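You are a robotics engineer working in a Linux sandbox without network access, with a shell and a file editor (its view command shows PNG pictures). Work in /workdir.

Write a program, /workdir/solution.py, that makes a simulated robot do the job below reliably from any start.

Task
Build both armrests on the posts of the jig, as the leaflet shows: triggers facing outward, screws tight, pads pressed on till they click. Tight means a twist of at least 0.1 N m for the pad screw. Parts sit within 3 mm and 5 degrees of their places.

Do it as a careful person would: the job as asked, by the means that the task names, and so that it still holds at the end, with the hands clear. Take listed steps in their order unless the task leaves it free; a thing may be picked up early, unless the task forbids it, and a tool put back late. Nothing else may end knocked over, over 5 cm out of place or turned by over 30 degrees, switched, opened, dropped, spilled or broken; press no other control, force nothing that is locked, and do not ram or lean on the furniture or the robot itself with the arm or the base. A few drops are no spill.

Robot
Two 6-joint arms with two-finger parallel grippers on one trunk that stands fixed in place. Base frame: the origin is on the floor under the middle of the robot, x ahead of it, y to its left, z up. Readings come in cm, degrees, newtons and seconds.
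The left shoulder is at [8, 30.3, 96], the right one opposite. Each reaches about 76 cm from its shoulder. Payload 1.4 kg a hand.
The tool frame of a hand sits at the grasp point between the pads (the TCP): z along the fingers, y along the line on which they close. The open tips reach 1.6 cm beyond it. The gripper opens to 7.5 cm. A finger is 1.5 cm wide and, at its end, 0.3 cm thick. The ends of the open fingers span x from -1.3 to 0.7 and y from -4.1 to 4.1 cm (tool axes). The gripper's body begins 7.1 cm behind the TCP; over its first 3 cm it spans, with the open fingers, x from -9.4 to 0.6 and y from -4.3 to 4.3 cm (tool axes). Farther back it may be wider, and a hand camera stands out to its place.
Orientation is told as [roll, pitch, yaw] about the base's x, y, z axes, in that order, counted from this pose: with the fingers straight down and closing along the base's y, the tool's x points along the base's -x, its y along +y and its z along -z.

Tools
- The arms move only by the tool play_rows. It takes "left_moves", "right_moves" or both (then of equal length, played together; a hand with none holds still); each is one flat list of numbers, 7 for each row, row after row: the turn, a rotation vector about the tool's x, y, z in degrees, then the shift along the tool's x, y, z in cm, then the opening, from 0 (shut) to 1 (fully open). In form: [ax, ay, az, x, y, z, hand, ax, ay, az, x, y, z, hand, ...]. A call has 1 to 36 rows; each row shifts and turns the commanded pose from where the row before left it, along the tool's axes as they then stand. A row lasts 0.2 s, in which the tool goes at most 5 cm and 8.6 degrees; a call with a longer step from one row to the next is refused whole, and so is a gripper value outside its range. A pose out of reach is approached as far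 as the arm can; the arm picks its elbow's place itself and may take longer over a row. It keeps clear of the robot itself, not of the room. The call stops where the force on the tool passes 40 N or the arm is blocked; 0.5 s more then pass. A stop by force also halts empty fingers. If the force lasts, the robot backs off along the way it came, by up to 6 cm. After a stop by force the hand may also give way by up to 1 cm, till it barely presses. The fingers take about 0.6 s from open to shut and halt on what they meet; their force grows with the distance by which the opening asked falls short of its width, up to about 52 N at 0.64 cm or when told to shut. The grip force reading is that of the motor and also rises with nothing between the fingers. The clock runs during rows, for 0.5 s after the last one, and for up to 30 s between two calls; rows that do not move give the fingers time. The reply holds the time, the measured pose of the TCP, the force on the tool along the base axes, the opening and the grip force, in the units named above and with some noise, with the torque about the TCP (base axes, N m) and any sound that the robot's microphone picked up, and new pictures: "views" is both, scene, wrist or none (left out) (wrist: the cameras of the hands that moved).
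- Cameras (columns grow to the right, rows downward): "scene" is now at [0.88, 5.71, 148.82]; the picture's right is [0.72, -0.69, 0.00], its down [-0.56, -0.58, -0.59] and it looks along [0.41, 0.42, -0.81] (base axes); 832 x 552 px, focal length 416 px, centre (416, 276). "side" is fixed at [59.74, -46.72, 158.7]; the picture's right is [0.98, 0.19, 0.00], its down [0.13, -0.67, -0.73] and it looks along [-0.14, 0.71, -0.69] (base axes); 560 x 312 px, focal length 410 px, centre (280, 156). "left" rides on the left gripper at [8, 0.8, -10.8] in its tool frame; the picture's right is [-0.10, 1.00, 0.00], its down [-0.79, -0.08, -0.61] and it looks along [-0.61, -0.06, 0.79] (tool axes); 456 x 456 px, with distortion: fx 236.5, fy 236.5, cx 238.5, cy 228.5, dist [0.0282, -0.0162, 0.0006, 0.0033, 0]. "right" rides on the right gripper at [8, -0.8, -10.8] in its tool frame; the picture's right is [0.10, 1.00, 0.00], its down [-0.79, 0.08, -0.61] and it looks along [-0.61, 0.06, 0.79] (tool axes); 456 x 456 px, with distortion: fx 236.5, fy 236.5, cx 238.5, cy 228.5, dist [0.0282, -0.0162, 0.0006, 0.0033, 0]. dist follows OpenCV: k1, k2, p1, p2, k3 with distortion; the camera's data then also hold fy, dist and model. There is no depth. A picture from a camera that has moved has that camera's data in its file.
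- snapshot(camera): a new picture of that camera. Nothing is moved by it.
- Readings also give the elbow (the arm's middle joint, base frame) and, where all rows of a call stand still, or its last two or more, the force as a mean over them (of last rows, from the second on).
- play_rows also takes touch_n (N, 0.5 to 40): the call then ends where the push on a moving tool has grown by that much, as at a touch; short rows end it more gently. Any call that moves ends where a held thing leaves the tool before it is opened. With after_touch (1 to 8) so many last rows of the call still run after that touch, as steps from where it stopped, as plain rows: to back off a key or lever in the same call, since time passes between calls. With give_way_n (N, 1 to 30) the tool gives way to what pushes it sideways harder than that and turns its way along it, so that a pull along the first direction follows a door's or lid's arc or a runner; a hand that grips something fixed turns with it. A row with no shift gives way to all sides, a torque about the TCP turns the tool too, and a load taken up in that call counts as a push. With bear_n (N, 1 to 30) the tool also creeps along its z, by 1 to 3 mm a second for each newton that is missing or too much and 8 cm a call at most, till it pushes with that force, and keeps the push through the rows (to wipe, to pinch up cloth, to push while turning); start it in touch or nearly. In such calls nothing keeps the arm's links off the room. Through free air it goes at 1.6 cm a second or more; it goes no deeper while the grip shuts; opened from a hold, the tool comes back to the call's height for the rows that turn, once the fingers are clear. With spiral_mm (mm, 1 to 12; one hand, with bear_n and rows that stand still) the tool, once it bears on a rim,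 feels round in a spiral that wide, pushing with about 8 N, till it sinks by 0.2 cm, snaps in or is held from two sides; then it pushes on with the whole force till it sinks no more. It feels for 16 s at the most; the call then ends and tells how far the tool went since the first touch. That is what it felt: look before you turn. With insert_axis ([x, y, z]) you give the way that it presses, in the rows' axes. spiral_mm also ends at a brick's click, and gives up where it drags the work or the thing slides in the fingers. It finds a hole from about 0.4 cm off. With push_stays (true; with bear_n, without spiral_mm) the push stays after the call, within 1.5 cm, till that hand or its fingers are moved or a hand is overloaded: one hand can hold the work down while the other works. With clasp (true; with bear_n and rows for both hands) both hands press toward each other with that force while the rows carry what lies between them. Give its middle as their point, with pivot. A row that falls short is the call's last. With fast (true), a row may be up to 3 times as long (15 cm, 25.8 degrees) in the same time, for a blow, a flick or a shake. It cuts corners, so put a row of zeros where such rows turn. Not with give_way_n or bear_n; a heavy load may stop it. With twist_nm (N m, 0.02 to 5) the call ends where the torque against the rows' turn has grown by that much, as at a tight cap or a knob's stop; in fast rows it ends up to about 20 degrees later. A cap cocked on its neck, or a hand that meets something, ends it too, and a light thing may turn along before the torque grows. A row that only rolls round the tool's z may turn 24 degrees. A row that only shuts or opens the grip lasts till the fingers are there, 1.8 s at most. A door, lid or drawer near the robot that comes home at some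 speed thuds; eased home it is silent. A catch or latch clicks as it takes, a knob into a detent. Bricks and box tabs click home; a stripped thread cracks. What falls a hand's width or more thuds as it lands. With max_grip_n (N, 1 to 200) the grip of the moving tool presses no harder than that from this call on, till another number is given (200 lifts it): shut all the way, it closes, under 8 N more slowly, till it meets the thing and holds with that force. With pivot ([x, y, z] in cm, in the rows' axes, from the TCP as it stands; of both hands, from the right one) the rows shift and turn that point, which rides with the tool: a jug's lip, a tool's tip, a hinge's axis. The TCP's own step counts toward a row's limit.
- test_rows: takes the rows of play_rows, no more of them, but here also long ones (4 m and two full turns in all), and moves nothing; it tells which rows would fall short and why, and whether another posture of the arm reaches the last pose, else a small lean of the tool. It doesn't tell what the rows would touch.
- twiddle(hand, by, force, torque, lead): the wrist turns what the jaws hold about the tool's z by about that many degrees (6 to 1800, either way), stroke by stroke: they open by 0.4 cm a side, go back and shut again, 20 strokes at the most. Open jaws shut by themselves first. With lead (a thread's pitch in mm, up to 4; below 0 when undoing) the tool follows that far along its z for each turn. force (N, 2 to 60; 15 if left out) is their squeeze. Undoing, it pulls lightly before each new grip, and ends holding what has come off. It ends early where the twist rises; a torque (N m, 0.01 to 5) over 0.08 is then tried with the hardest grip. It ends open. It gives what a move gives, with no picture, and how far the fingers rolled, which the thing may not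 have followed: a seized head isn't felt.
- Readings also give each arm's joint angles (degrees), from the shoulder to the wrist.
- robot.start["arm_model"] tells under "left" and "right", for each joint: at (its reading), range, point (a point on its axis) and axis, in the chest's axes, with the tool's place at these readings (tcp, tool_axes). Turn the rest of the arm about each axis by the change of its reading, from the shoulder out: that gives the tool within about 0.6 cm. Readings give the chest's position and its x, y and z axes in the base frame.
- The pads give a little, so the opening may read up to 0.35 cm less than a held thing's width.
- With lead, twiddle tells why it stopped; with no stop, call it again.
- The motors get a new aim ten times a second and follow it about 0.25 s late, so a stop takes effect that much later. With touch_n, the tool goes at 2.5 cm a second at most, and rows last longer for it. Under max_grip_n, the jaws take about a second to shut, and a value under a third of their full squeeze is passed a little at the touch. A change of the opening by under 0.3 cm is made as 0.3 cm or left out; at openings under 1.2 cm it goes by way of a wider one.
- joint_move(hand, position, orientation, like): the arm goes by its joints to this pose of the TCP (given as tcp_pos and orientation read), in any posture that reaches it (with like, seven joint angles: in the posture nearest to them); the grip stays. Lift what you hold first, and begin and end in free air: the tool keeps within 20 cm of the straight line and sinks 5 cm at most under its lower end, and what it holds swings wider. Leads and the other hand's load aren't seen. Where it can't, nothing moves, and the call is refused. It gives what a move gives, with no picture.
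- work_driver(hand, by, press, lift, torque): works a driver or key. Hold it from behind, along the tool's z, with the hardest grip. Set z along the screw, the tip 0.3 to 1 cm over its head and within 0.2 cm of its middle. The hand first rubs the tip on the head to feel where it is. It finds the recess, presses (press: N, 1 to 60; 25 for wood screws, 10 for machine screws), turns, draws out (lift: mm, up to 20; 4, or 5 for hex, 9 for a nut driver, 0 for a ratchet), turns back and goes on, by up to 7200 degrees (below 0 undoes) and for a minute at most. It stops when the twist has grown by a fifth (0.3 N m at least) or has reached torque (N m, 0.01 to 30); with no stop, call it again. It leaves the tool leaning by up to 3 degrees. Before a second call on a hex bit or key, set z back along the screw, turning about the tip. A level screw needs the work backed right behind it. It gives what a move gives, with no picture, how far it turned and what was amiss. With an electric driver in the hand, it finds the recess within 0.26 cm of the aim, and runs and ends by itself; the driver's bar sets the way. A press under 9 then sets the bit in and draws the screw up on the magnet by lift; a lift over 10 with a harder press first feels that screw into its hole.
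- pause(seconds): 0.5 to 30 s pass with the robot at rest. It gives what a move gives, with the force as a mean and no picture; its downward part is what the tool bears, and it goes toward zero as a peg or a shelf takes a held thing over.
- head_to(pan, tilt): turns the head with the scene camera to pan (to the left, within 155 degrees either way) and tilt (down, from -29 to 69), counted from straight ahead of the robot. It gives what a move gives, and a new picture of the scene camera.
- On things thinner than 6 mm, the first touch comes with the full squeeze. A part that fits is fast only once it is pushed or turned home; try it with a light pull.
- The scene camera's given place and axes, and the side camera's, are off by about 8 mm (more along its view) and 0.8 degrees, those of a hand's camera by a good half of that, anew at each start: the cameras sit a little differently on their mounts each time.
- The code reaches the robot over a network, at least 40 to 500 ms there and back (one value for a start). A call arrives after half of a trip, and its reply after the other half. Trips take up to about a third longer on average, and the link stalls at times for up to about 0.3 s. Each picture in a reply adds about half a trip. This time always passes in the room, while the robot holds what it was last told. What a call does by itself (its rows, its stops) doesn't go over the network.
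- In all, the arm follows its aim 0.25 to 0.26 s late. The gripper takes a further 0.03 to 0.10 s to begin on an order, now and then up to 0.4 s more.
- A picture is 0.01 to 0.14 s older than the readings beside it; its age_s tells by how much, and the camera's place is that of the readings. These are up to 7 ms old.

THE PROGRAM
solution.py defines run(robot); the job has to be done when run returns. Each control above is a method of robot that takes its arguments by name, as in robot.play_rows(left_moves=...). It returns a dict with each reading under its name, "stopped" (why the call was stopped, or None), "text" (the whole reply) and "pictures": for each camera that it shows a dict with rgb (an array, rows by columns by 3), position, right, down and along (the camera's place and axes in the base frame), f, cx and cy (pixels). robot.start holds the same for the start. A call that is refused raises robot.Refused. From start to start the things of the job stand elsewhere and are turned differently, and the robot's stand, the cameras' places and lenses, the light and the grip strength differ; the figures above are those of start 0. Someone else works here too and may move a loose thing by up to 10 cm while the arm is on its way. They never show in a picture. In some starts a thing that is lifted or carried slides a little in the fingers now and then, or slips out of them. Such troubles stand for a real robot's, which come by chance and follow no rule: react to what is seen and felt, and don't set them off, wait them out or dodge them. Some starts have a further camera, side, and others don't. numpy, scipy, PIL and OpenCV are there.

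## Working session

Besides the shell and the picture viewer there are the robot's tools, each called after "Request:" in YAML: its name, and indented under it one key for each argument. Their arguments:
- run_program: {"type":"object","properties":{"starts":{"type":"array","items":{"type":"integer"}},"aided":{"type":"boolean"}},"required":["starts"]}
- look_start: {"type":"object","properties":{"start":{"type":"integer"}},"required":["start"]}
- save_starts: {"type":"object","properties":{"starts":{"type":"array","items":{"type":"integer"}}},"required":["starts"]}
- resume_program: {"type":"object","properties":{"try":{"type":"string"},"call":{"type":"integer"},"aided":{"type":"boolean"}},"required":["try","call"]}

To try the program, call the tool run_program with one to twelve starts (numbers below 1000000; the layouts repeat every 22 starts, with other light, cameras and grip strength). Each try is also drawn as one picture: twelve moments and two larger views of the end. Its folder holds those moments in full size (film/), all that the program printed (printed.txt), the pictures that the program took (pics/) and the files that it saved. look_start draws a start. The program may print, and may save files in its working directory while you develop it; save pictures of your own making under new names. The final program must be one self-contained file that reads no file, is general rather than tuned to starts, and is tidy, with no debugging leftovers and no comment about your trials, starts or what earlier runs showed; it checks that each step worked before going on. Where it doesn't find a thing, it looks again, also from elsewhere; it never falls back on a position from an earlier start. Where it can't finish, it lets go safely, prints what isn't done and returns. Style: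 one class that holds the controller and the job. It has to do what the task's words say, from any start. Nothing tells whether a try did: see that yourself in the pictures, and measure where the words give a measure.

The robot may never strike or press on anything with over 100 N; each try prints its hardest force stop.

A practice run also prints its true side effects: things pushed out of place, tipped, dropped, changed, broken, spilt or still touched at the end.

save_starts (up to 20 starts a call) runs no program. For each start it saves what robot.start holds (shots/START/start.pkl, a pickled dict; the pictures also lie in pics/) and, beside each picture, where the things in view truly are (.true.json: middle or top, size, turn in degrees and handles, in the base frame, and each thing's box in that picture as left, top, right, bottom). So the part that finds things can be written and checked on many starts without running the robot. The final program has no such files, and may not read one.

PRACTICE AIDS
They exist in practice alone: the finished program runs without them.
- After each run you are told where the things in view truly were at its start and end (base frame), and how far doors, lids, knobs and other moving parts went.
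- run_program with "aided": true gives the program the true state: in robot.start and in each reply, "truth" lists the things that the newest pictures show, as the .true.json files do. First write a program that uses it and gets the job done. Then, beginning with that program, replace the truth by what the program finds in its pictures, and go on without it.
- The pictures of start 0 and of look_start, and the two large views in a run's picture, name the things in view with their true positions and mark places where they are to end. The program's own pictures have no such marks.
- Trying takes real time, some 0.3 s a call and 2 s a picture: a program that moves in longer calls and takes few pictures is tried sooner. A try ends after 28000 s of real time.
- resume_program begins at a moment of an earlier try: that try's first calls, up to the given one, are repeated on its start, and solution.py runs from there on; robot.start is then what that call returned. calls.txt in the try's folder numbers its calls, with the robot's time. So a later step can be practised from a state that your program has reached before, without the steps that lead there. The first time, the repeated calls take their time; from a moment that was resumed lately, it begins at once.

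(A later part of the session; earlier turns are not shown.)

```bash
cd /workdir && cat src/d_look.py && cat sp.py && cat t100.py
```

```text
    # ------------------------------------------------------------ looking

    def robot_bodies(self):
        """Both arms as they stand now; returns the hands by name, and all parts that can hide something."""
        hands, parts = {}, []
        for arm in self.arms.values():
            poses = link_poses(arm, self.joints(arm))
            hand = hands[arm.name] = body('palm', poses[3], sigma=HAND_DOUBT)
            parts += [hand, body('camera', np.eye(4), hand)] + finger_bodies(hand, arm.width)
            parts += [body(kind, pose) for kind, pose in zip(('upper arm', 'forearm', 'wrist'), poses)]
        return hands, parts

    def views(self, *arms):
        """What the cameras of these hands see now."""
        hands, parts = self.robot_bodies()
        found = []
        for arm in arms:
            picture = self.reply.get('pictures', {}).get(arm.name) or self.call('snapshot', camera=arm.name)['pictures'][arm.name]
            hand = hands[arm.name]
            view = make_view(picture, body('block', arm.mount, hand), [p for p in parts if p.kind != 'camera' or p.parent is not hand])
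            view.hand, view.arm = hand, arm
            found.append(view)
        return found

    def head_view(self, pan, tilt):
        picture = self.call('head_to', pan=float(pan), tilt=float(tilt))['pictures']['scene']
        return make_view(picture, body('block', picture_pose(picture)), self.robot_bodies()[1])

    def viewpoints(self, arm, target, near, far, gap=2.0, clear=True, count=3000):
        """Joint angles from which the hand's camera looks at a point, and the ways from the point to the camera."""
        random = self.random.uniform
        outward = np.degrees(np.arctan2(target[1] - 30 * arm.side, target[0] - 6))
        tools = (rot(Z, outward + random(-50, 50, count)) @ rot(Y, random(-85, 30, count)) @ rot(X, random(-45, 45, count))
                 @ FINGERS_DOWN @ rot(Z, random(-110, 110, count)))
        rays = unit(np.c_[random(-0.25, 0.25, count), random(-0.5, -0.3, count), np.ones(count)]) * random(near, far, (count, 1))
        cameras = tools @ arm.mount
        tools[:, :3, 3] = target - cameras[:, :3, 3] - (cameras[:, :3, :3] @ rays[..., None])[..., 0]
        q = inverse(arm, tools)
        q = q[(joint_room(q) > 2) & (q[:, 2] > 34) & (altitude(tools) > self.headroom())]
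        eyes = (forward(arm, q) @ arm.mount)[:, :3, 3]
        if clear:
            hands, parts = self.robot_bodies()
            partner = [(part, 0.2) for part in parts if hands[self.other(arm).name] in lineage(part)]
            free = ~hidden(eyes, target, partner + [(thing, -0.05) for thing in self.things if thing.kind not in SHINY])
            q, eyes = q[free], eyes[free]
        q, eyes = q[:450], eyes[:450]
        gaps = [self.clearance(arm, q[k:k + 150], max(arm.width, arm.opening)) for k in range(0, len(q), 150)]
        free = np.concatenate(gaps + [[]]) > gap
        return q[free], eyes[free] - target

    def go_and_look(self, arm, goal):
        self.travel(arm, goal, hold=3, views='wrist')
        if abs(arm.last_move.goal - self.joints(arm))[:3].max() > 1.2:
            # A late arm may still have been on its way when the picture was taken.
            self.call('pause', seconds=1)
        return self.views(arm)[0]

    def trust(self, arm, hand):
        """Till its next long move, reckon the arm's pose from where a fit has found its hand."""
        arm.base = world(hand) @ inv(hand.pose) @ arm.base

    def astir(self, arm):
        return abs(self.joints(arm) - PARKED).max() > 8

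    def park(self, *arms):
        """Swing arms out of the way; where one hems the other in, that one goes first."""
        arms = list(filter(self.astir, arms))
        if arms and self.apart(arms[0], self.joints(arms[0]), self.joints(self.other(arms[0]))) < 8 and not self.route(arms[0], PARKED, 20):
            arms = [self.other(arms[0]), arms[0]]
        for arm in arms:
            self.travel(arm, PARKED)

    # ------------------------------------------------------------ the bench

    def find_jig(self, view):
        """The jig in a picture, starting from its red clamp; None if it isn't there."""
        best, least = None, 0.6
        for spots in patches(view, (view.colour[..., 0] > 0.7) & (view.colour[..., 1] > -0.2), 40, TABLE + 2.5):
            centre = spots.mean(0)
            _, spread, axes = np.linalg.svd(spots - centre, full_matrices=False)
            length, width = spread[:2] * np.sqrt(12 / len(spots))
            if 5 < length < 12 and 1.5 < width < 4.5 and norm(centre[:2]) < 95:
                ahead = axes[0] * np.sign(axes[0] @ centre)
                jig = body('jig', flat(*centre[:2], np.degrees(np.arctan2(ahead[1], ahead[0]))), sigma=[2, 2, 2, 3, 3, 6])
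                seen, share = fit([(view, jig)], [jig], (10, 8, 6, 4, 3, 2, 2), 6)[0]
                if seen > 150 and share > least:
                    best, least = jig, share
        return best

    def set_up(self):
        """Find the jig and the driver, and note what stands round the working area."""
        self.things = [zone(np.eye(4), (10, 100, -100, 100, 0, TABLE + 10))]
        self.park(*self.arms.values())
        pan, tilt = self.robot.start['head pan, tilt']
        for turn in (0, 25, -25, 50, -50):
            view = self.head_view(pan + turn, tilt)
            jig = self.find_jig(view)
            if jig:
                break
        else:
            raise Trouble('the jig was not found')
        eye, seen = world(view.camera)[:3, 3], world(jig)
        centre = eye + (seen[:3, 3] - eye) * (TABLE - eye[2]) / (seen[2, 3] - eye[2])
        self.jig = body('jig', flat(*centre[:2], yaw_of(seen)))
        self.things += [self.jig, zone(self.jig.pose, *SURROUNDINGS)]
        self.find_leaflet(self.find_driver())
        self.calibrate()
        del self.things[0]
        grid = np.array(list(itertools.product(*(np.arange(*span, 2.0) for span in WORKING_AREA.T), [0.4])))
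        cells = apply(self.jig.pose, grid)
        self.cells = cells[(from_shoulder(cells) < 76) & (cells[:, 0] > 17)]
        self.posts = [Record(side=side, parts={}, plan={}, driven={}, tight=set()) for side in (1, -1)]
        for post, kind in itertools.product(self.posts, ('column', 'plate')):
            seat = self.seats(kind, post)[0]
            post.plan[kind] = body(kind, seat.host.pose @ seat.offset)

    def overview(self):
        """The head camera's view of the working area, set true by the jig."""
        self.park(*self.arms.values())
        x, y = self.jig.pose[:2, 3]
        view = self.head_view(np.degrees(np.arctan2(y, x)) + self.random.uniform(-6, 6), 55)
        view.camera.sigma = 0.8
        fit([(view, self.jig)], self.things, (8, 6, 4, 3, 2, 2), 8)
        accept(view.camera)
        view.camera.sigma = None
        return view

    def find_leaflet(self, view):
        """Keep the arms off the leaflet, which leans back from the line where its white meets the mat."""
        white = (abs(view.colour - [0.17, 0.14, 0.45]) < [0.08, 0.09, 0.4]).all(-1)
        spots = apply(inv(self.jig.pose), np.vstack(patches(view, white, 600, TABLE) + [np.zeros((0, 3))]))
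        spots, lines = spots[(abs(spots[:, :2] - [25, 18]) < [19, 30]).all(1)], [(50, 0, 13, 16, 16)]
        for yaw in range(-18, 19) if len(spots) else ():
            ahead, along, _ = (spots @ rot(Z, yaw)[:3, :3]).T
            foot = np.percentile(ahead, 0.5)
            lines.append(((ahead < foot + 1).sum(), yaw, foot, *np.percentile(along[ahead < foot + 2], [1, 99])))
        _, yaw, foot, right, left = max(lines)
        self.note('leaflet', np.array(max(lines)), left - right)
        ends = min(right, left - LEAFLET_WIDTH) - 1.5, max(left, right + LEAFLET_WIDTH) + 1.5
        self.things.append(zone(self.jig.pose @ rot(Z, yaw) @ shift(foot - 0.7) @ rot(Y, 18), (0, 20, *ends, -5, 30)))

    def find_driver(self):
        """Find the driver in its holder; returns the view that showed it."""
        for _ in range(3):
            view = self.overview()
            for spots in patches(view, (view.colour[..., 1] > 0.55) & (view.colour[..., 0] < 0), 150, TABLE + 17.5):
                if norm(spots.mean(0) - self.jig.pose[:3, 3]) < 45:
                    foot = body('block', flat(*spots.mean(0)[:2], yaw_of(self.jig.pose)), sigma=[2, 2, 0.05, 0.1, 0.1, 2])
                    pair = [body('driver', DRIVER_STOWED, foot), body('holder', np.eye(4), foot)]
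                    if fit([(view, item) for item in pair], pair, (8, 6, 4, 3, 2, 2), 5)[:, 1].min() > 0.6:
                        self.driver, self.holder = (body(item.kind, world(item)) for item in pair)
                        self.things += [self.driver, self.holder]
                        return view
        raise Trouble('the electric driver was not found')

    # ------------------------------------------------------------ calibration

    def calibrate(self):
        """Learn where the arms and their cameras truly are, from pictures of the jig and of the fingers."""
        records, guess = [], np.zeros(len(CALIBRATION_DOUBT))
        for arm in self.arms.values():
            self.park(self.other(arm))
            options, rays = self.viewpoints(arm, apply(self.jig.pose, [-3, 0, 3]), 22, 40, 3)
            rays, novelty, taken, fingers = unit(rays), 0, 0, []
            for opening in (7.5, 6, 4.5, 3.2) * 4:
                k = np.argmax((novelty if taken else rays[:, 2]) - 0.0015 * norm(options - self.joints(arm)))
                change = np.minimum(norm(rays - rays[k]), 0.6) + 0.003 * np.minimum(norm(options - options[k]), 100)
                novelty = np.minimum(novelty, change) if taken else change
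                arm.opening = opening
                view = self.go_and_look(arm, inverse(arm, forward(Record(side=arm.side, base=arm.base), options[k])))
                if len(fingers) < 4:
                    fingers.append((view, arm.width))
                    self.place_camera(arm, fingers)
                jig = self.sight_jig(view)
                if jig:
                    records.append(Record(arm=arm, read=arm.read, slack=arm.slack / arm.backlash.clip(1e-6), seen=inv(world(view.camera)) @ world(jig),
                                          weight=np.linalg.cholesky(np.linalg.inv(jig.covariance + np.diag(VIEW_NOISE) ** 2)).T))
                    guess = self.solve_calibration(records, guess)
                    taken += 1
                else:
                    rays[k, 2] = -9
                if taken == 10:
                    break
            if taken < 5:
                raise Trouble('the %s camera could not be calibrated' % arm.name)

    def place_camera(self, arm, pictures):
        """Find where a hand's camera sits from pictures of its fingers, given as (view, opening)."""
        results = []
        for x, y in sorted(itertools.product((0, -0.6, 0.6), repeat=2), key=norm):
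            camera = body('block', arm.given_mount @ shift(x, y), sigma=[0.4, 0.4, 0.7, 0.3, 0.3, 0.3])
            views = [Record(**{**vars(view), 'camera': camera, 'robot_parts': finger_bodies(None, width)}) for view, width in pictures]
            share = fit([(view, finger) for view in views for finger in view.robot_parts[:2]], [], (6, 4, 3, 2, 2), 6)[:, 1].mean()
            results.append((share, world(camera)))
            if share > 0.9:
                break
        arm.given_mount = max(results, key=first)[1]
        self.note('camera', len(results), max(results, key=first)[0], arm.given_mount[:3, 3])

    def sight_jig(self, view):
        """The jig as a hand's camera sees it, though the camera's pose be some degrees off; None if it can't be made out."""
        clamp, nudge = apply(self.jig.pose, [0, 0, 2.3]), np.zeros(3)
        red = patches(view, (view.colour[..., 0] > 0.7) & (view.colour[..., 1] > -0.2), 150, clamp[2])
        red = [spots for spots in red if norm(spots.mean(0) - clamp) < 7]
        if red:
            nudge = np.vstack(red).mean(0) - clamp
        for offset, turn, slide in ((0, 0, 8), (1, 0, 10), (1, 4, 10), (1, -4, 10), (1, 0, 20), (1, 8, 14), (1, -8, 14)):
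            jig = body('jig', shift(*offset * nudge) @ self.jig.pose @ rot(Z, turn), sigma=[2, 2, 2, 4, 4, 4])
            seen, share = fit([(view, jig)], [jig], (10, 8, 6, 4, 3, 2, 2), slide)[0]
            if seen > 150 and share > 0.72:
                return jig
        return None

    def solve_calibration(self, records, guess):
        """Fit joint offsets, shoulders and camera mounts so that all sightings put the jig in one place."""
        def models(x):
            away = self.jig.pose @ inv(self.jig.pose @ flat(*x[:3], 0))
            for arm, p in zip(self.arms.values(), x[3:].reshape(2, -1)):
                yield arm, Record(side=arm.side, offset=p[:6], base=away @ arm.nominal.base @ from_step(SHOULDER_SAG + p[6:12]),
                                  mount=arm.given_mount @ from_step(p[12:18]), backlash=BACKLASH + [p[18], 0, 0, 0, 0, 0])

        def misses(x):
            found = [x / CALIBRATION_DOUBT]
            for arm, model in models(x):
                own = [(r.read + model.offset + r.slack * model.backlash, r.seen, r.weight) for r in records if r.arm is arm]
                if own:
                    q, seen, weights = map(np.array, zip(*own))
                    found.append((weights @ to_step(inv(self.jig.pose) @ forward(model, q) @ model.mount @ seen)[..., None]).ravel())
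            return np.concatenate(found)

        best = least_squares(misses, guess, loss='soft_l1', f_scale=2, x_scale=CALIBRATION_DOUBT, max_nfev=15).x
        for arm, model in models(best):
            vars(arm).update(vars(model), usual_base=model.base, backlash=abs(model.backlash))
        return best

    # ------------------------------------------------------------ loose parts

    def loose(self, kind):
        return [thing for thing in self.things if thing.kind == kind and thing.loose]

    def forget(self, thing):
        self.things = [other for other in self.things if other is not thing]
        if thing.sure:
            self.last_seen, self.counted = thing.pose[:3, 3], False
            self.mislaid.add(thing.kind)

    def candidates(self, view, kind, known, centre, reach):
        """The parts of a kind that a view shows round a place: for each its score, its pose and whether it is beyond doubt."""
        eye, found = world(view.camera)[:3, 3], []
        fixtures = self.obstacles([thing for thing in self.things if thing.kind != 'block'])
        for rests in [RESTS[kind]] + [[rest] for rest in FALLEN.get(kind, []) if kind in self.mislaid]:
            fallen = rests is not RESTS[kind]
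            for score, pose in detect(view, kind, known, centre, reach, 4 + 4 * (kind in SHINY), rests):
                place = apply(inv(self.jig.pose), pose[:3, 3])[:2]
                barred = pose[0, 3] < 17.5 and abs(pose[1, 3]) < 45 or box_gap(np.r_[pose[:2, 3], TABLE + 0.2, 0][None], *fixtures) < -0.5
                plain, share = bool(kind not in SHINY or norm(pose[:3, 3] - eye) < 32), 0
                good = score > (0.25 if plain or kind == 'spring' else 0.15) and not barred and (place == place.clip(*WORKING_AREA)).all()
                if good and plain:
                    pose, share = recognise(view, kind, pose, known)
                    least = (0.45, 1.03) if fallen and kind in SHINY else (0.68, 1.12) if fallen else (0.55, 1.12)
                    good = share > least[0] and score + share > least[1]
                if good:
                    sure = plain and score > 0.5 * (kind in ('plate', 'pad', 'trigger'))
                    found.append(Record(merit=score + share - 0.05 * fallen, score=score, kind=kind, pose=pose, sure=sure))
        found.sort(key=lambda part: -part.merit)
        return [part for k, part in enumerate(found) if not any(same_place(part, better) for better in found[:k])]

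    def take_stock(self, view, centre, reach):
        """Bring the list of loose parts up to date with what a view shows round a place; notes which of them it shows for sure."""
        view.hand.sigma, view.shown = None, []
        eye = world(view.camera)[:3, 3]
        earlier = [thing for thing in self.things if thing.loose and norm(thing.pose[:2, 3] - centre[:2]) < reach]
        known = [thing for thing in self.things if thing not in earlier]
        for kind in LOOKS:
            for part in self.candidates(view, kind, known, centre, reach):
                distance = norm(part.pose[:3, 3] - eye)
                twin = min((t for t in earlier if t.kind == kind), key=lambda t: norm(top_of(t) - top_of(part)), default=None)
                if twin is None or not same_place(twin, part, 1.8):
                    twin = body(kind, part.pose)
                    twin.loose, twin.distance = True, np.inf
                    self.things.append(twin)
                else:
                    earlier.remove(twin)
                if distance < max(twin.distance, PARTS[kind].distance + 6):
                    twin.pose, twin.distance, twin.score = part.pose, distance, part.score
                twin.sure |= part.sure
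                known.append(twin)
                view.shown += [twin] * part.sure
        for thing in earlier:
            middle = apply(thing.pose, [PARTS[thing.kind].middle])
            if in_view(view, middle, known)[0] and norm(middle[0] - eye) < (max(thing.distance + 10, 32) if thing.kind in SHINY else 150):
                if not thing.sure or likeness(view.colour[silhouettes(view, [thing], 0) > 0], thing.kind).mean() < 0.2:
                    self.forget(thing)
        for plate, small in itertools.product(self.loose('plate'), self.loose('screw') + self.loose('spring')):
            if plate.sure and (abs(apply(inv(plate.pose), top_of(small))[:2]) < FOOTPRINTS['plate'][:2]).all():
                self.forget(small)
        view.shown, view.hand.sigma = [thing for thing in view.shown if thing in self.things], HAND_DOUBT
        self.note('stock', centre[:2], [(t.kind[:3], *t.pose[:2, 3].round().astype(int).tolist(), round(t.score, 2)) for t in known if t.loose and (t in view.shown or reach > 20)])

    def survey(self):
        """Take stock of the whole working area with the head camera."""
        view = self.overview()
        view.hand = Record()
        self.take_stock(view, apply(self.jig.pose, [-5, 0, 0]), 60)
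        self.unseen = np.where(in_view(view, self.cells, self.things), 0.1, 1.0) + (norm((self.cells - self.last_seen)[:, :2]) < 13)

    def look_down(self, place, distance, steep=0.93):
        """A hand's view of a place from about a distance above; None if there is no way to one."""
        distance = max(distance, self.headroom() + 14)
        for extra in (0, 7, 15):
            options = []
            for arm in self.arms.values():
                if not arm.held:
                    q, rays = self.viewpoints(arm, place, distance - 3 + extra, distance + 3 + extra)
                    merits = np.minimum(unit(rays)[:, 2], steep) + 0.1 * np.sign(place[1]) * arm.side - 0.0007 * norm(q - self.joints(arm))
                    for spot in disc(*place, 1.2)[::4]:
                        covered = hidden(place + rays, spot, [(thing, 0) for thing in self.things if not thing.loose])
                        merits -= 0.12 * covered * (not covered.all())
                    for spot, ray in self.vain_looks:
                        merits -= 0.3 * (norm(spot - place) < 4) * np.maximum(1 - 2 * norm(unit(rays) - ray), 0)
                    options += [(merit + self.random.uniform(0, 0.05), arm, goal) for merit, goal in zip(merits, q)]
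            if options and (max(options, key=first)[0] > 0.5 or extra == 15):
                _, arm, goal = max(options, key=first)
                self.park(self.other(arm))
                arm.opening = FULL_OPENING
                return self.go_and_look(arm, goal)
        return None

    def look_elsewhere(self, view, place):
        """Let later looks at a place come from other sides than this view."""
        self.vain_looks.append((place, unit(world(view.camera)[:3, 3] - place)))

    def align(self, view):
        """Set a hand's view true by the jig and what is mounted on it."""
        fixed = [(view, thing) for thing in self.things if not thing.loose and thing.kind in ('jig', 'column', 'trigger', 'plate')]
        search(fixed, self.things, [view.hand], 3, 24)
        fit(fixed, self.things, (4, 3, 2, 2))

    def examine(self, place, distance):
        """Look down on a place from close by, and take stock there; returns the view, if there is a way to one."""
        self.unseen[norm(self.cells - place) < 10] *= 0.5
        view = self.look_down(place, distance)
        if view:
            self.take_stock(view, place, 13)
            near = (norm(self.cells - place) < 12) & (norm(self.cells - world(view.camera)[:3, 3]) < 31)
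            self.unseen[near & in_view(view, self.cells, self.things)] *= 0.05
        return view

    def look_at(self, thing):
        """See a loose thing anew from close by; returns the view and the thing, which is None if it is not there."""
        place = top_of(thing)
        for _ in range(1 + (thing.sure or thing.score > 0.4)):
            view = self.examine(place, PARTS[thing.kind].distance)
            seen = [other for other in view.shown if other.kind == thing.kind] if view else []
            if seen or not view:
                break
            self.look_elsewhere(view, place)
        if thing not in seen:
            self.forget(thing)
        return view, min(seen, key=lambda other: norm(other.pose[:3, 3] - place), default=None)

    def locate(self, kind, count, sweep=True):
        """Look about till so many loose parts of a kind are known for sure; returns whether they are."""
        while sum(thing.sure for thing in self.loose(kind)) < count:
            guesses = [thing for thing in self.loose(kind) if not thing.sure]
            free = box_gap(np.c_[self.cells, np.zeros(len(self.cells))][:, None], *self.obstacles()) > 0.2
            hopes = (norm(self.cells[:, None] - self.cells) < 9) @ (self.unseen * free)
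            if guesses:
                self.look_at(max(guesses, key=lambda thing: thing.score))
            elif sweep and hopes.max() > 1.2:
                self.examine(self.cells[(hopes * free).argmax()], 20)
            else:
                return False
        return True

from hk import *
import re
def at(run,n,L=None):
    """The builder as it stood after call n."""
    F=[f for f in glob.glob('runs/%s/state_[0-9]*.pkl'%run) if int(f[-8:-4])<n];D=load(max(F));c,k,d,A=L[n]
    D.reply=d;D.robot=R0
    for h,a in D.arms.items(): a.read,a.slack,a.base,a.width,a.offset=[A[h][k] for k in('read','slack','base','width','offset')]
    return D
if __name__=='__main__':
  run='090_start104';L=readlog(run)
  for n,arm,kind,xy in((70,'right','column',(67,0)),(191,'right','trigger',(39,-3)),(227,'left','trigger',(29,-21)),(241,'left','trigger',(29,-21)),(259,'left','trigger',(29,-21))):
    D=at(run,n,L);t=min(D.loose(kind),key=lambda t:norm(t.pose[:2,3]-xy));v=D.views(D.arms[arm])[0];p=t.pose
    D.note=lambda *a,**k:print(n,*map(fmt,a));t0=time.time()
    try: D.spot(v,t)
    except Trouble as e: print(e)
    print(round(time.time()-t0,1))
from sp import *
run='091_start117';L=readlog(run);I=[]
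for n in (84,88,142,143,161,171):
    while not L[n][2].get('pictures'): n-=1
    D=at(run,n+0,L);t=min([t for t in D.things if t.kind=='column'],key=lambda t:norm(t.pose[:2,3]-[47,12]))
    for h in L[n][2]['pictures']:
        v=D.views(D.arms[h])[0];c=apply(t.pose,[0,0,6]) if n<150 else [57,1,83];I.append(overlay(v,[t],box=around(v,c,100),sc=2,gam=.55));print(n,h,yaw_of(t.pose))
from vis0 import tile
tile(I,3)
```

```bash
cd /workdir && cat src/f_job.py | head -330
```

```text
    # ------------------------------------------------------------ handling parts

    def find(self, kind):
        """A loose part of this kind, and the close view in which it has just been seen."""
        for _ in range(6):
            if not any(thing.sure for thing in self.loose(kind)):
                self.survey()
                self.locate(kind, 1)
            known = [thing for thing in self.loose(kind) if thing.sure]
            if not known:
                break
            view, thing = self.look_at(min(known, key=lambda thing: thing.tries))
            if thing:
                return view, thing
        raise Trouble('no %s was found' % kind)

    def spot(self, view, thing):
        """Find a part anew in the view of the hand that is about to take it."""
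        kind, others = thing.kind, [other for other in self.things if other is not thing]
        options, least = [], (0.5 if kind in SHINY else 0.65) - 0.15 * has_fallen(thing)
        offsets = NEARBY
        if kind in SHINY:
            offsets = [(0, 0)] + [(pose - thing.pose)[:2, 3] for _, pose in detect(view, kind, others, thing.pose[:3, 3], 1.5, 1, RESTS[kind])]
        for offset in offsets:
            part = resting(kind, shift(*offset) @ thing.pose, 0.5, 3)
            view.hand.step = np.zeros(6)
            seen, share = fit([(view, part)], others + [part], (4, 3, 2, 2), 5)[0]
            options.append((share if seen > 5 else least - 0.01 * norm(offset), world(part), view.hand.step))
            if share > 0.8 and kind not in SHINY:
                break
        share, pose, view.hand.step = max(options, key=first)
        self.note('pre-grasp', np.array([o[0] for o in options]), pose[:3,3]-thing.pose[:3,3], view.hand.step, pictures=[(view, [body(kind, pose)])])
        if share < least:
            self.forget(thing)
            raise Trouble('the %s is no longer where it was' % kind)
        thing.pose = pose

    def pick(self, arm, thing, grasp):
        kind = thing.kind
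        self.park(self.other(arm))
        above = inverse(arm, shift(z=3.5) @ thing.pose @ grasp.approach)
        arm.opening = next((opening for opening in (7.5, 6, 4.5, 3) if opening > grasp.opening
                            and self.clearance(arm, above, opening) > 1), grasp.opening)
        view = self.go_and_look(arm, above)
        if astray(thing):
            self.align(view)
        else:
            self.spot(view, thing)
        self.trust(arm, view.hand)
        goal = thing.pose @ grasp.approach
        wider = [grasp.opening + extra for extra in ((0.8,) if kind in SHINY else (2.8, 1.6, 0.8))]
        room = partial(self.clearance, arm, inverse(arm, goal), ignore=[thing], table=False, partner=False, sweep=3.5)
        self.jaws(arm, next((opening for opening in np.minimum(wider, FULL_OPENING) if room(opening) > 0.8), grasp.opening))
        self.line(arm, shift(z=0.6) @ goal)
        self.settle(arm, goal, FINGERTIPS, -0.12, 0.12, 0.08)
        miss = to_step(inv(self.tool(arm)) @ goal)
        self.jaws(arm, 0, grasp.squeeze or PARTS[kind].squeeze)
        arm.held, arm.grip, arm.grip_width = thing, from_step(miss * [1, 0, 1, 0, 1, 0]) @ inv(grasp.pose), grasp.width
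        arm.first_grip, thing.seat = arm.grip, None
        self.note('gripped', miss, arm.width, self.reply[arm.name + '_grasp_force'])
        self.line(arm, shift(z=3.5) @ goal, learn=0)
        if grasp.twists:
            arm.grip_width = max(arm.width, 0.7 if kind == 'screw' else grasp.width - 0.25)
        self.check_grip(arm)

    def check_grip(self, arm):
        if arm.width < 0.25:
            self.lose(arm)
        if abs(arm.width - arm.grip_width + 0.1) > 0.4:
            raise Trouble('the %s is not in the fingers as it should be' % arm.held.kind)

    def release(self, arm, way):
        """Open the fingers a little and draw the hand back."""
        room, arm.held = 0.5 if arm.held.kind == 'screw' else 0.9, None
        self.jaws(arm, arm.width + room)
        self.line(arm, shift(*way) @ self.tool(arm), learn=0, shake=room > 0.5, hold=2)

    def put_down(self, arm, pose):
        goal = pose @ inv(arm.grip)
        goal = shift(z=max(0, TABLE + 0.06 - apply(goal, FINGER[:, :3])[:, 2].min())) @ goal
        self.travel(arm, shift(z=3) @ goal)
        self.line(arm, shift(z=0.4) @ goal)
        self.settle(arm, goal, FINGERTIPS, 0.1, 0.5, 0.2, 3)
        height = apply(self.tool(arm), FINGERTIPS)[2] - apply(goal, FINGERTIPS)[2]
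        self.probe(arm, FINGERTIPS, height + 0.1, height - 0.2)
        arm.held.pose, arm.held.distance = pose, np.inf
        overhung = arm.held.kind == 'column' and pose[2, 2] > 0.7 and goal[2, 3] < TABLE + 6
        self.release(arm, -4.5 * unit(goal[:3, 2] * [1, 1, 0]) + [0, 0, 0.5] if overhung else [0, 0, 3.5])

    def rake(self, thing):
        """Push a part into the open with shut fingers."""
        arm, tool, way, outcome = self.choose_stroke(thing, self.poke, 75, 1)
        self.note('RAKE', thing.kind, arm.name, apply(tool, FINGER_ENDS), way, inverse(arm, tool), outcome[:2, 3], yaw_of(outcome))
        self.park(self.other(arm))
        self.jaws(arm, 0, 20)
        self.travel(arm, shift(z=3) @ tool)
        self.line(arm, shift(z=0.6) @ tool)
        self.settle(arm, tool, FINGER_ENDS, -0.1, 0.1, 0.12, 5)
        self.sweep(arm, tool, FINGER_ENDS, way)
        thing.pose, thing.distance = outcome, np.inf
        self.look_at(thing)

    def drag(self, thing):
        """Draw a long part that lies beyond the fingers' reach nearer, with the driver's bit for a hook."""
        _, start, way, outcome = self.choose_stroke(thing, self.hook, 84, 1.8)
        self.note('DRAG', thing.kind, thing.pose[:2, 3], yaw_of(thing.pose), start[:3, 3], way, outcome[:2, 3], yaw_of(outcome))
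        arm = self.draw_driver([[start], [shift(*way) @ start]])
        tool = start @ inv(arm.grip)
        self.travel(arm, shift(z=3.5) @ tool)
        self.line(arm, shift(z=0.6) @ tool)
        self.settle(arm, tool, self.tip(arm), -0.2, 0.4, 0.3, 4, 3)
        self.sweep(arm, tool, self.tip(arm), way)
        thing.pose, thing.distance = outcome, np.inf
        self.stow_driver(arm)
        self.look_at(thing)

    def set_aside(self, arm):
        """Put what the hand holds back on the table: level if it can be, or else with the hand turned as it was at the pick."""
        stages, spheres = self.staging_poses(arm.held), box_beads(BOXES[arm.held.kind])
        slid = to_step(arm.grip @ inv(arm.first_grip)) * [1, 0, 1, 0, 1, 0]
        arm.grip = from_step(slid * (arm.held.kind not in SHINY)) @ arm.first_grip
        if not np.isfinite(self.put_costs(arm, arm.held, stages, [grasp(inv(arm.grip), arm.width)], 3.2).min()):
            now, then = (place_beads(stages[0] @ inv(arm.first_grip) @ grip, spheres)[:, 2].min() for grip in (arm.grip, arm.first_grip))
            stages, arm.grip = shift(z=max(then - now, 0)) @ stages, arm.first_grip
        self.put_down(arm, stages[self.best_pose(arm, shift(z=0.3) @ stages, 3.2)])

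    def tip_out(self, arm, end, away):
        """Tilt the held plate over a free spot, clear of a place, so that what lies in it slides off one end."""
        stages = self.staging_poses(arm.held)
        stages = stages[norm(stages[:, :2, 3] - away[:2]) > 10]
        options, boxes = [], self.obstacles([arm.held])
        for side, low in itertools.product((1, -1), repeat=2):
            corner = shift(2 * side, 7 * low)
            tilts = np.array([shift(z=0.7) @ shift(x=2 * side) @ rot(X, -low * angle) @ rot(Y, side * min(angle, 18)) @ inv(corner)
                              for angle in range(0, 61, 10)])
            poses = stages[:, None] @ tilts
            costs = self.put_costs(arm, arm.held, poses.reshape(-1, 4, 4), [grasp(inv(arm.grip), arm.width)], 1).reshape(len(stages), -1)
            room = box_gap(np.c_[apply(stages, [0, 3 * low, 0.5]), np.zeros(len(stages))][:, None], *boxes)
            for path, cost in zip(poses, costs.max(1) + (low != end) + 0.2 * np.maximum(9 - room, 0) + self.random.uniform(0, 0.6, len(stages))):
                options.append((cost, path @ inv(arm.grip)))
        for cost, path in sorted(options, key=first)[:40]:
            if np.isfinite(cost) and self.clearance(arm, inverse(arm, path), partner=False).min() > 0.4:
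                self.travel(arm, shift(z=2.5) @ path[0])
                self.drive(arm, inverse(arm, path).repeat(2, 0), learn=0)
                self.play(arm, [arm.aim + (-1) ** k * np.array([0, 0, 0, 1.5, 1.5, 4]) for k in range(8)] + [arm.aim], hold=3)
                self.note('tipped', cost, arm.held.pose[:3, 3])
                self.line(arm, shift(z=1) @ path[-1], learn=0)
                return
        raise Trouble('there is no room to tip the plate out')

    def post_observer(self, arm, seat):
        """Bring the other hand's camera to where it best adds to what this hand's camera tells of the held part."""
        observer, part, marks = self.other(arm), arm.held, np.array(PARTS[arm.held.kind].marks)
        observer.opening = FULL_OPENING
        hands, parts = self.robot_bodies()
        parts = [piece for piece in parts if hands[arm.name] in lineage(piece)]

        def telling(viewer, q):
            camera = body('block', forward(viewer, q) @ viewer.mount)
            blockers = [piece for piece in parts if piece.kind != 'camera' or viewer is observer]
            return information(Record(**{**vars(viewer.lens), 'camera': camera, 'robot_parts': blockers}), part, self.things)

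        def doubt(q):
            covariance = np.linalg.inv(own + telling(observer, q))
            levers = np.vstack([np.c_[np.eye(3), np.radians(np.cross(np.eye(3), mark)).T] for mark in marks])
            return np.diag(levers @ covariance @ levers.T) @ np.tile([1, 1, 0.3], len(marks))

        own = telling(arm, self.joints(arm)) + np.diag(np.array([0.3, 0.3, 0.3, 4, 4, 4]) ** -2.0)
        for near, far in ((13, 22), (20, 34)):
            options, rays = self.viewpoints(observer, apply(world(part), marks.mean(0)), near, far, clear=False)
            steep = unit(rays)[:, 2]
            good = (steep > 0.2) & (norm(options - self.joints(observer)) > 25)
            for height in (seat.part.stand, seat.part.entry + 3.5):
                good &= self.apart(observer, options, inverse(arm, self.over(arm, seat, height))) > 1.5
            merits = [doubt(q) * (1 + 6 * max(seat.part.steep - rise, 0)) for q, rise in zip(options[good][:70], steep[good])]
            for goal in options[good][np.argsort(merits)[:25 * (len(merits) > 3)].astype(int)]:
                if self.route(observer, goal, 0):
                    self.travel(observer, goal)
                    return

    def measure(self, arm):
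        """Find from both hands' cameras how the held part sits in the fingers, and where the hands are against the jig."""
        views = self.views(arm, self.other(arm))
        hand, shiny = views[0].hand, arm.held.kind in SHINY
        grip, doubt, pivot = arm.grip, GRIP_DOUBT, shift(*FINGERTIPS)
        if shiny:
            # Coils and threads are hard to make out, so each look starts afresh from how they were at the pick.
            grip = arm.first_grip
            doubt, pivot = AXIAL_GRIP_DOUBT, pivot @ rot(Y, np.degrees(np.arctan2(grip[0, 2], grip[2, 2])))
        fixed = [thing for thing in self.things if not thing.loose and thing.kind in ('jig', 'column', 'trigger', 'plate', 'holder')]
        fingers = [part for part in views[1].robot_parts if part.kind == 'finger' and part.parent is hand]

        def sight(swing, slide, wide):
            guess = pivot @ rot(Y, swing) @ inv(pivot) @ grip @ shift(z=-slide)
            held = loosened(arm.held.kind, guess, np.multiply(doubt, [wide, 1, wide, 1, wide, 1]), pivot, hand)
            bodies = [thing if thing is self.jig else loosened(thing.kind, thing.usual, SEAT_DOUBT, thing.usual @ shift(*PARTS[thing.kind].middle))
                      for thing in fixed]
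            others = bodies + [held] + [thing for thing in self.things if thing not in fixed + [arm.held]]
            for view in views:
                view.hand.step = np.zeros(6)
            fit([(views[1], item) for item in bodies], others, (4, 3), 4)
            carried = [(view, held) for view in views] + [(views[1], finger) for finger in fingers]
            search(carried + [(views[0], item) for item in bodies], others, [hand, held.parent], reach=16 if wide == 1 else 28)
            results = fit(carried + [(view, item) for view in views for item in bodies], others, (3, 3, 2, 2))
            self.note('measured', results[:4], held.parent.step, hand.step, views[1].hand.step, np.array([overall(results[4 + k::len(bodies)]) for k in range(len(bodies))]),
                      pictures=[(view, bodies + [held] + fingers) for view in views])
            return overall(results[:2]), world(held), list(map(world, bodies)), [view.hand.step for view in views]

        outcomes = [sight(0, 0, 1)]
        for swing, slide in SLIPS:
            if not shiny and max(outcomes, key=first)[0] < 0.7:
                outcomes.append(sight(swing, slide, 3))
        share, pose, poses, steps = max(outcomes, key=first)
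        if not shiny and share < 0.58:
            raise Trouble('the %s cannot be made out in the fingers' % arm.held.kind)
        for thing, found in zip(fixed, poses):
            thing.pose = found
        for view, step in zip(views, steps):
            view.hand.step = step
            self.trust(view.arm, view.hand)
        arm.grip, arm.held.pose = inv(world(hand)) @ pose, pose
        if arm.held.kind == 'screw':
            self.follow_plate(views, arm.held.seat.post.parts['plate'])

    def follow_plate(self, views, plate):
        """How much of a mounted plate's outline is seen. If that is little, the plate is sought anew: a screw may have pushed it round."""
        def sight(spread):
            part = loosened('plate', plate.usual, spread * np.array([0.2, 0.1, 0.02, 0.1, 0.1, 2.5]) + 0.001)
            sightings, others = [(view, part) for view in views], [part] + [thing for thing in self.things if thing is not plate]
            search(sightings, others, [part.parent], 2, 24)
            return overall(fit(sightings, others, (3, 2, 2))), world(part)

        for view in views:
            accept(view.hand)
            view.hand.sigma = None
        before = sight(0)[0]
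        share, pose = max(map(sight, (0.5, 1, 1.5)), key=first) if before < 0.72 else (0, None)
        self.note('FOLLOW', before, share, share and to_step(inv(plate.usual) @ pose))
        if share < max(before + 0.15, 0.7):
            return before
        plate.pose = pose
        if norm(apply(pose - plate.usual, PARTS['plate'].marks)).min() < 0.35:
            plate.usual = pose
        return share

    def miss(self, arm, seat):
        """Where the leading point of the held part is, counted from its place."""
        mark = PARTS[arm.held.kind].marks[0]
        return apply(inv(seat.host.pose) @ self.tool(arm) @ arm.grip, mark) - apply(seat.offset, mark)

    def over(self, arm, seat, height, aside=(0, 0)):
        """The tool pose that holds the part over its seat."""
        return seat.host.pose @ shift(*aside, height) @ seat.offset @ inv(arm.grip)

    def tip(self, arm):
        return apply(arm.grip, PARTS[arm.held.kind].marks[0])

    def hover(self, arm, seat, height, aside=(0, 0), highest=0.7, lowest=0.12, looks=4):
        """Bring the held part, by eye, to where a dip of the shoulder lands it at this height over its seat."""
        part = seat.part
        for _ in range(looks):
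            self.settle(arm, self.over(arm, seat, height, aside), self.tip(arm), lowest, highest, part.aim, 4, part.turn)
            self.measure(arm)
            self.note('hover', self.miss(arm, seat), to_step(inv(seat.host.pose @ seat.offset) @ arm.held.pose)[3:])
            if self.settle(arm, self.over(arm, seat, height, aside), self.tip(arm), lowest - 0.07, highest + 0.2, 1.25 * part.aim, 0, 1.5 * part.turn):
                return

    def approach(self, arm, seat):
        """Carry the held part to just over its seat, with the other hand's camera looking on."""
        self.travel(arm, self.over(arm, seat, seat.part.entry + 1.5))
        arm.held.seat = seat
        self.check_grip(arm)
        self.post_observer(arm, seat)
        self.measure(arm)
        self.line(arm, self.over(arm, seat, seat.part.entry + 0.7))

    def feel_about(self, arm, seat):
        """Places round a seat's middle to try in turn; every few tries the onlooking camera moves to a new spot."""
        for count, aside in enumerate(SEARCH):
            if count % 3 == 2:
                self.post_observer(arm, seat)
                self.measure(arm)
            yield aside

    def upper_hole(self, seat):
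        """How far the plate's hole lies beside a screw's seat in the column."""
        spots = apply(inv(seat.host.pose) @ seat.post.parts['plate'].pose, PARTS['plate'].marks)
        return min(spots[:, :2] - seat.offset[:2, 3], key=norm)

    def between_holes(self, seat):
        """The spot beside a screw's seat at which its tip best passes the plate's hole and meets the column's."""
        upper = self.upper_hole(seat)
        return upper * max(0.6, 1 - 0.13 / (norm(upper) + 0.01))

    def enter(self, arm, seat, release=None):
        """Feel the held part into the mouth of its seat, and on to the height at which it is to be let go, if one is given."""
        part, screw = seat.part, arm.held.kind == 'screw'
        self.approach(arm, seat)
        for aside in self.feel_about(arm, seat):
            # As the wrist yields, a screw's tip skids the way that the fingers point.
            aim = aside + self.between_holes(seat) - 0.11 * (inv(seat.host.pose) @ self.tool(arm))[:2, 2] if screw else aside
            self.hover(arm, seat, part.mouth, aim, 0.7 + part.entry - part.mouth, 0.12 + part.entry - part.mouth)
            height = self.miss(arm, seat)[2]
            self.probe(arm, self.tip(arm), height - part.mouth + 0.33, height - part.entry - 0.1)
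            self.note('probed', self.miss(arm, seat), np.array(aim, float))
            if self.sink(arm, seat, release):
                return
            for radius in part.rubs:
                self.measure(arm)
                centre = aside + self.upper_hole(seat) if screw and self.miss(arm, seat)[2] > part.entry - 0.12 else aside
                self.scrub(arm, self.tip(arm), apply(self.over(arm, seat, 0, centre), self.tip(arm)), radius)
                self.note('rubbed', np.array(centre, float), self.miss(arm, seat))
                if self.sink(arm, seat, release):
                    return
            self.hoist(arm, self.tip(arm), part.entry + 0.45 - self.miss(arm, seat)[2])
        raise Trouble('the %s does not go in' % arm.held.kind)

    def sink(self, arm, seat, release):
        """Whether the held part is in the mouth of its seat and goes on to the height of its release."""
        height = self.miss(arm, seat)[2]
        if height > seat.part.mouth - 0.16:
            return False
        if release and height > release + 0.1:
            self.probe(arm, self.tip(arm), height - release, 0)
        return not release or self.miss(arm, seat)[2] < min(release + 0.25, seat.part.mouth - 0.22)

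    def seat_pad(self, arm, seat):
        """Hook the pad's pocket over one corner of the plate, draw it against the plate's end and side, and level it."""
        def askew(side, end, roll, pitch, across, along, height=0):
```

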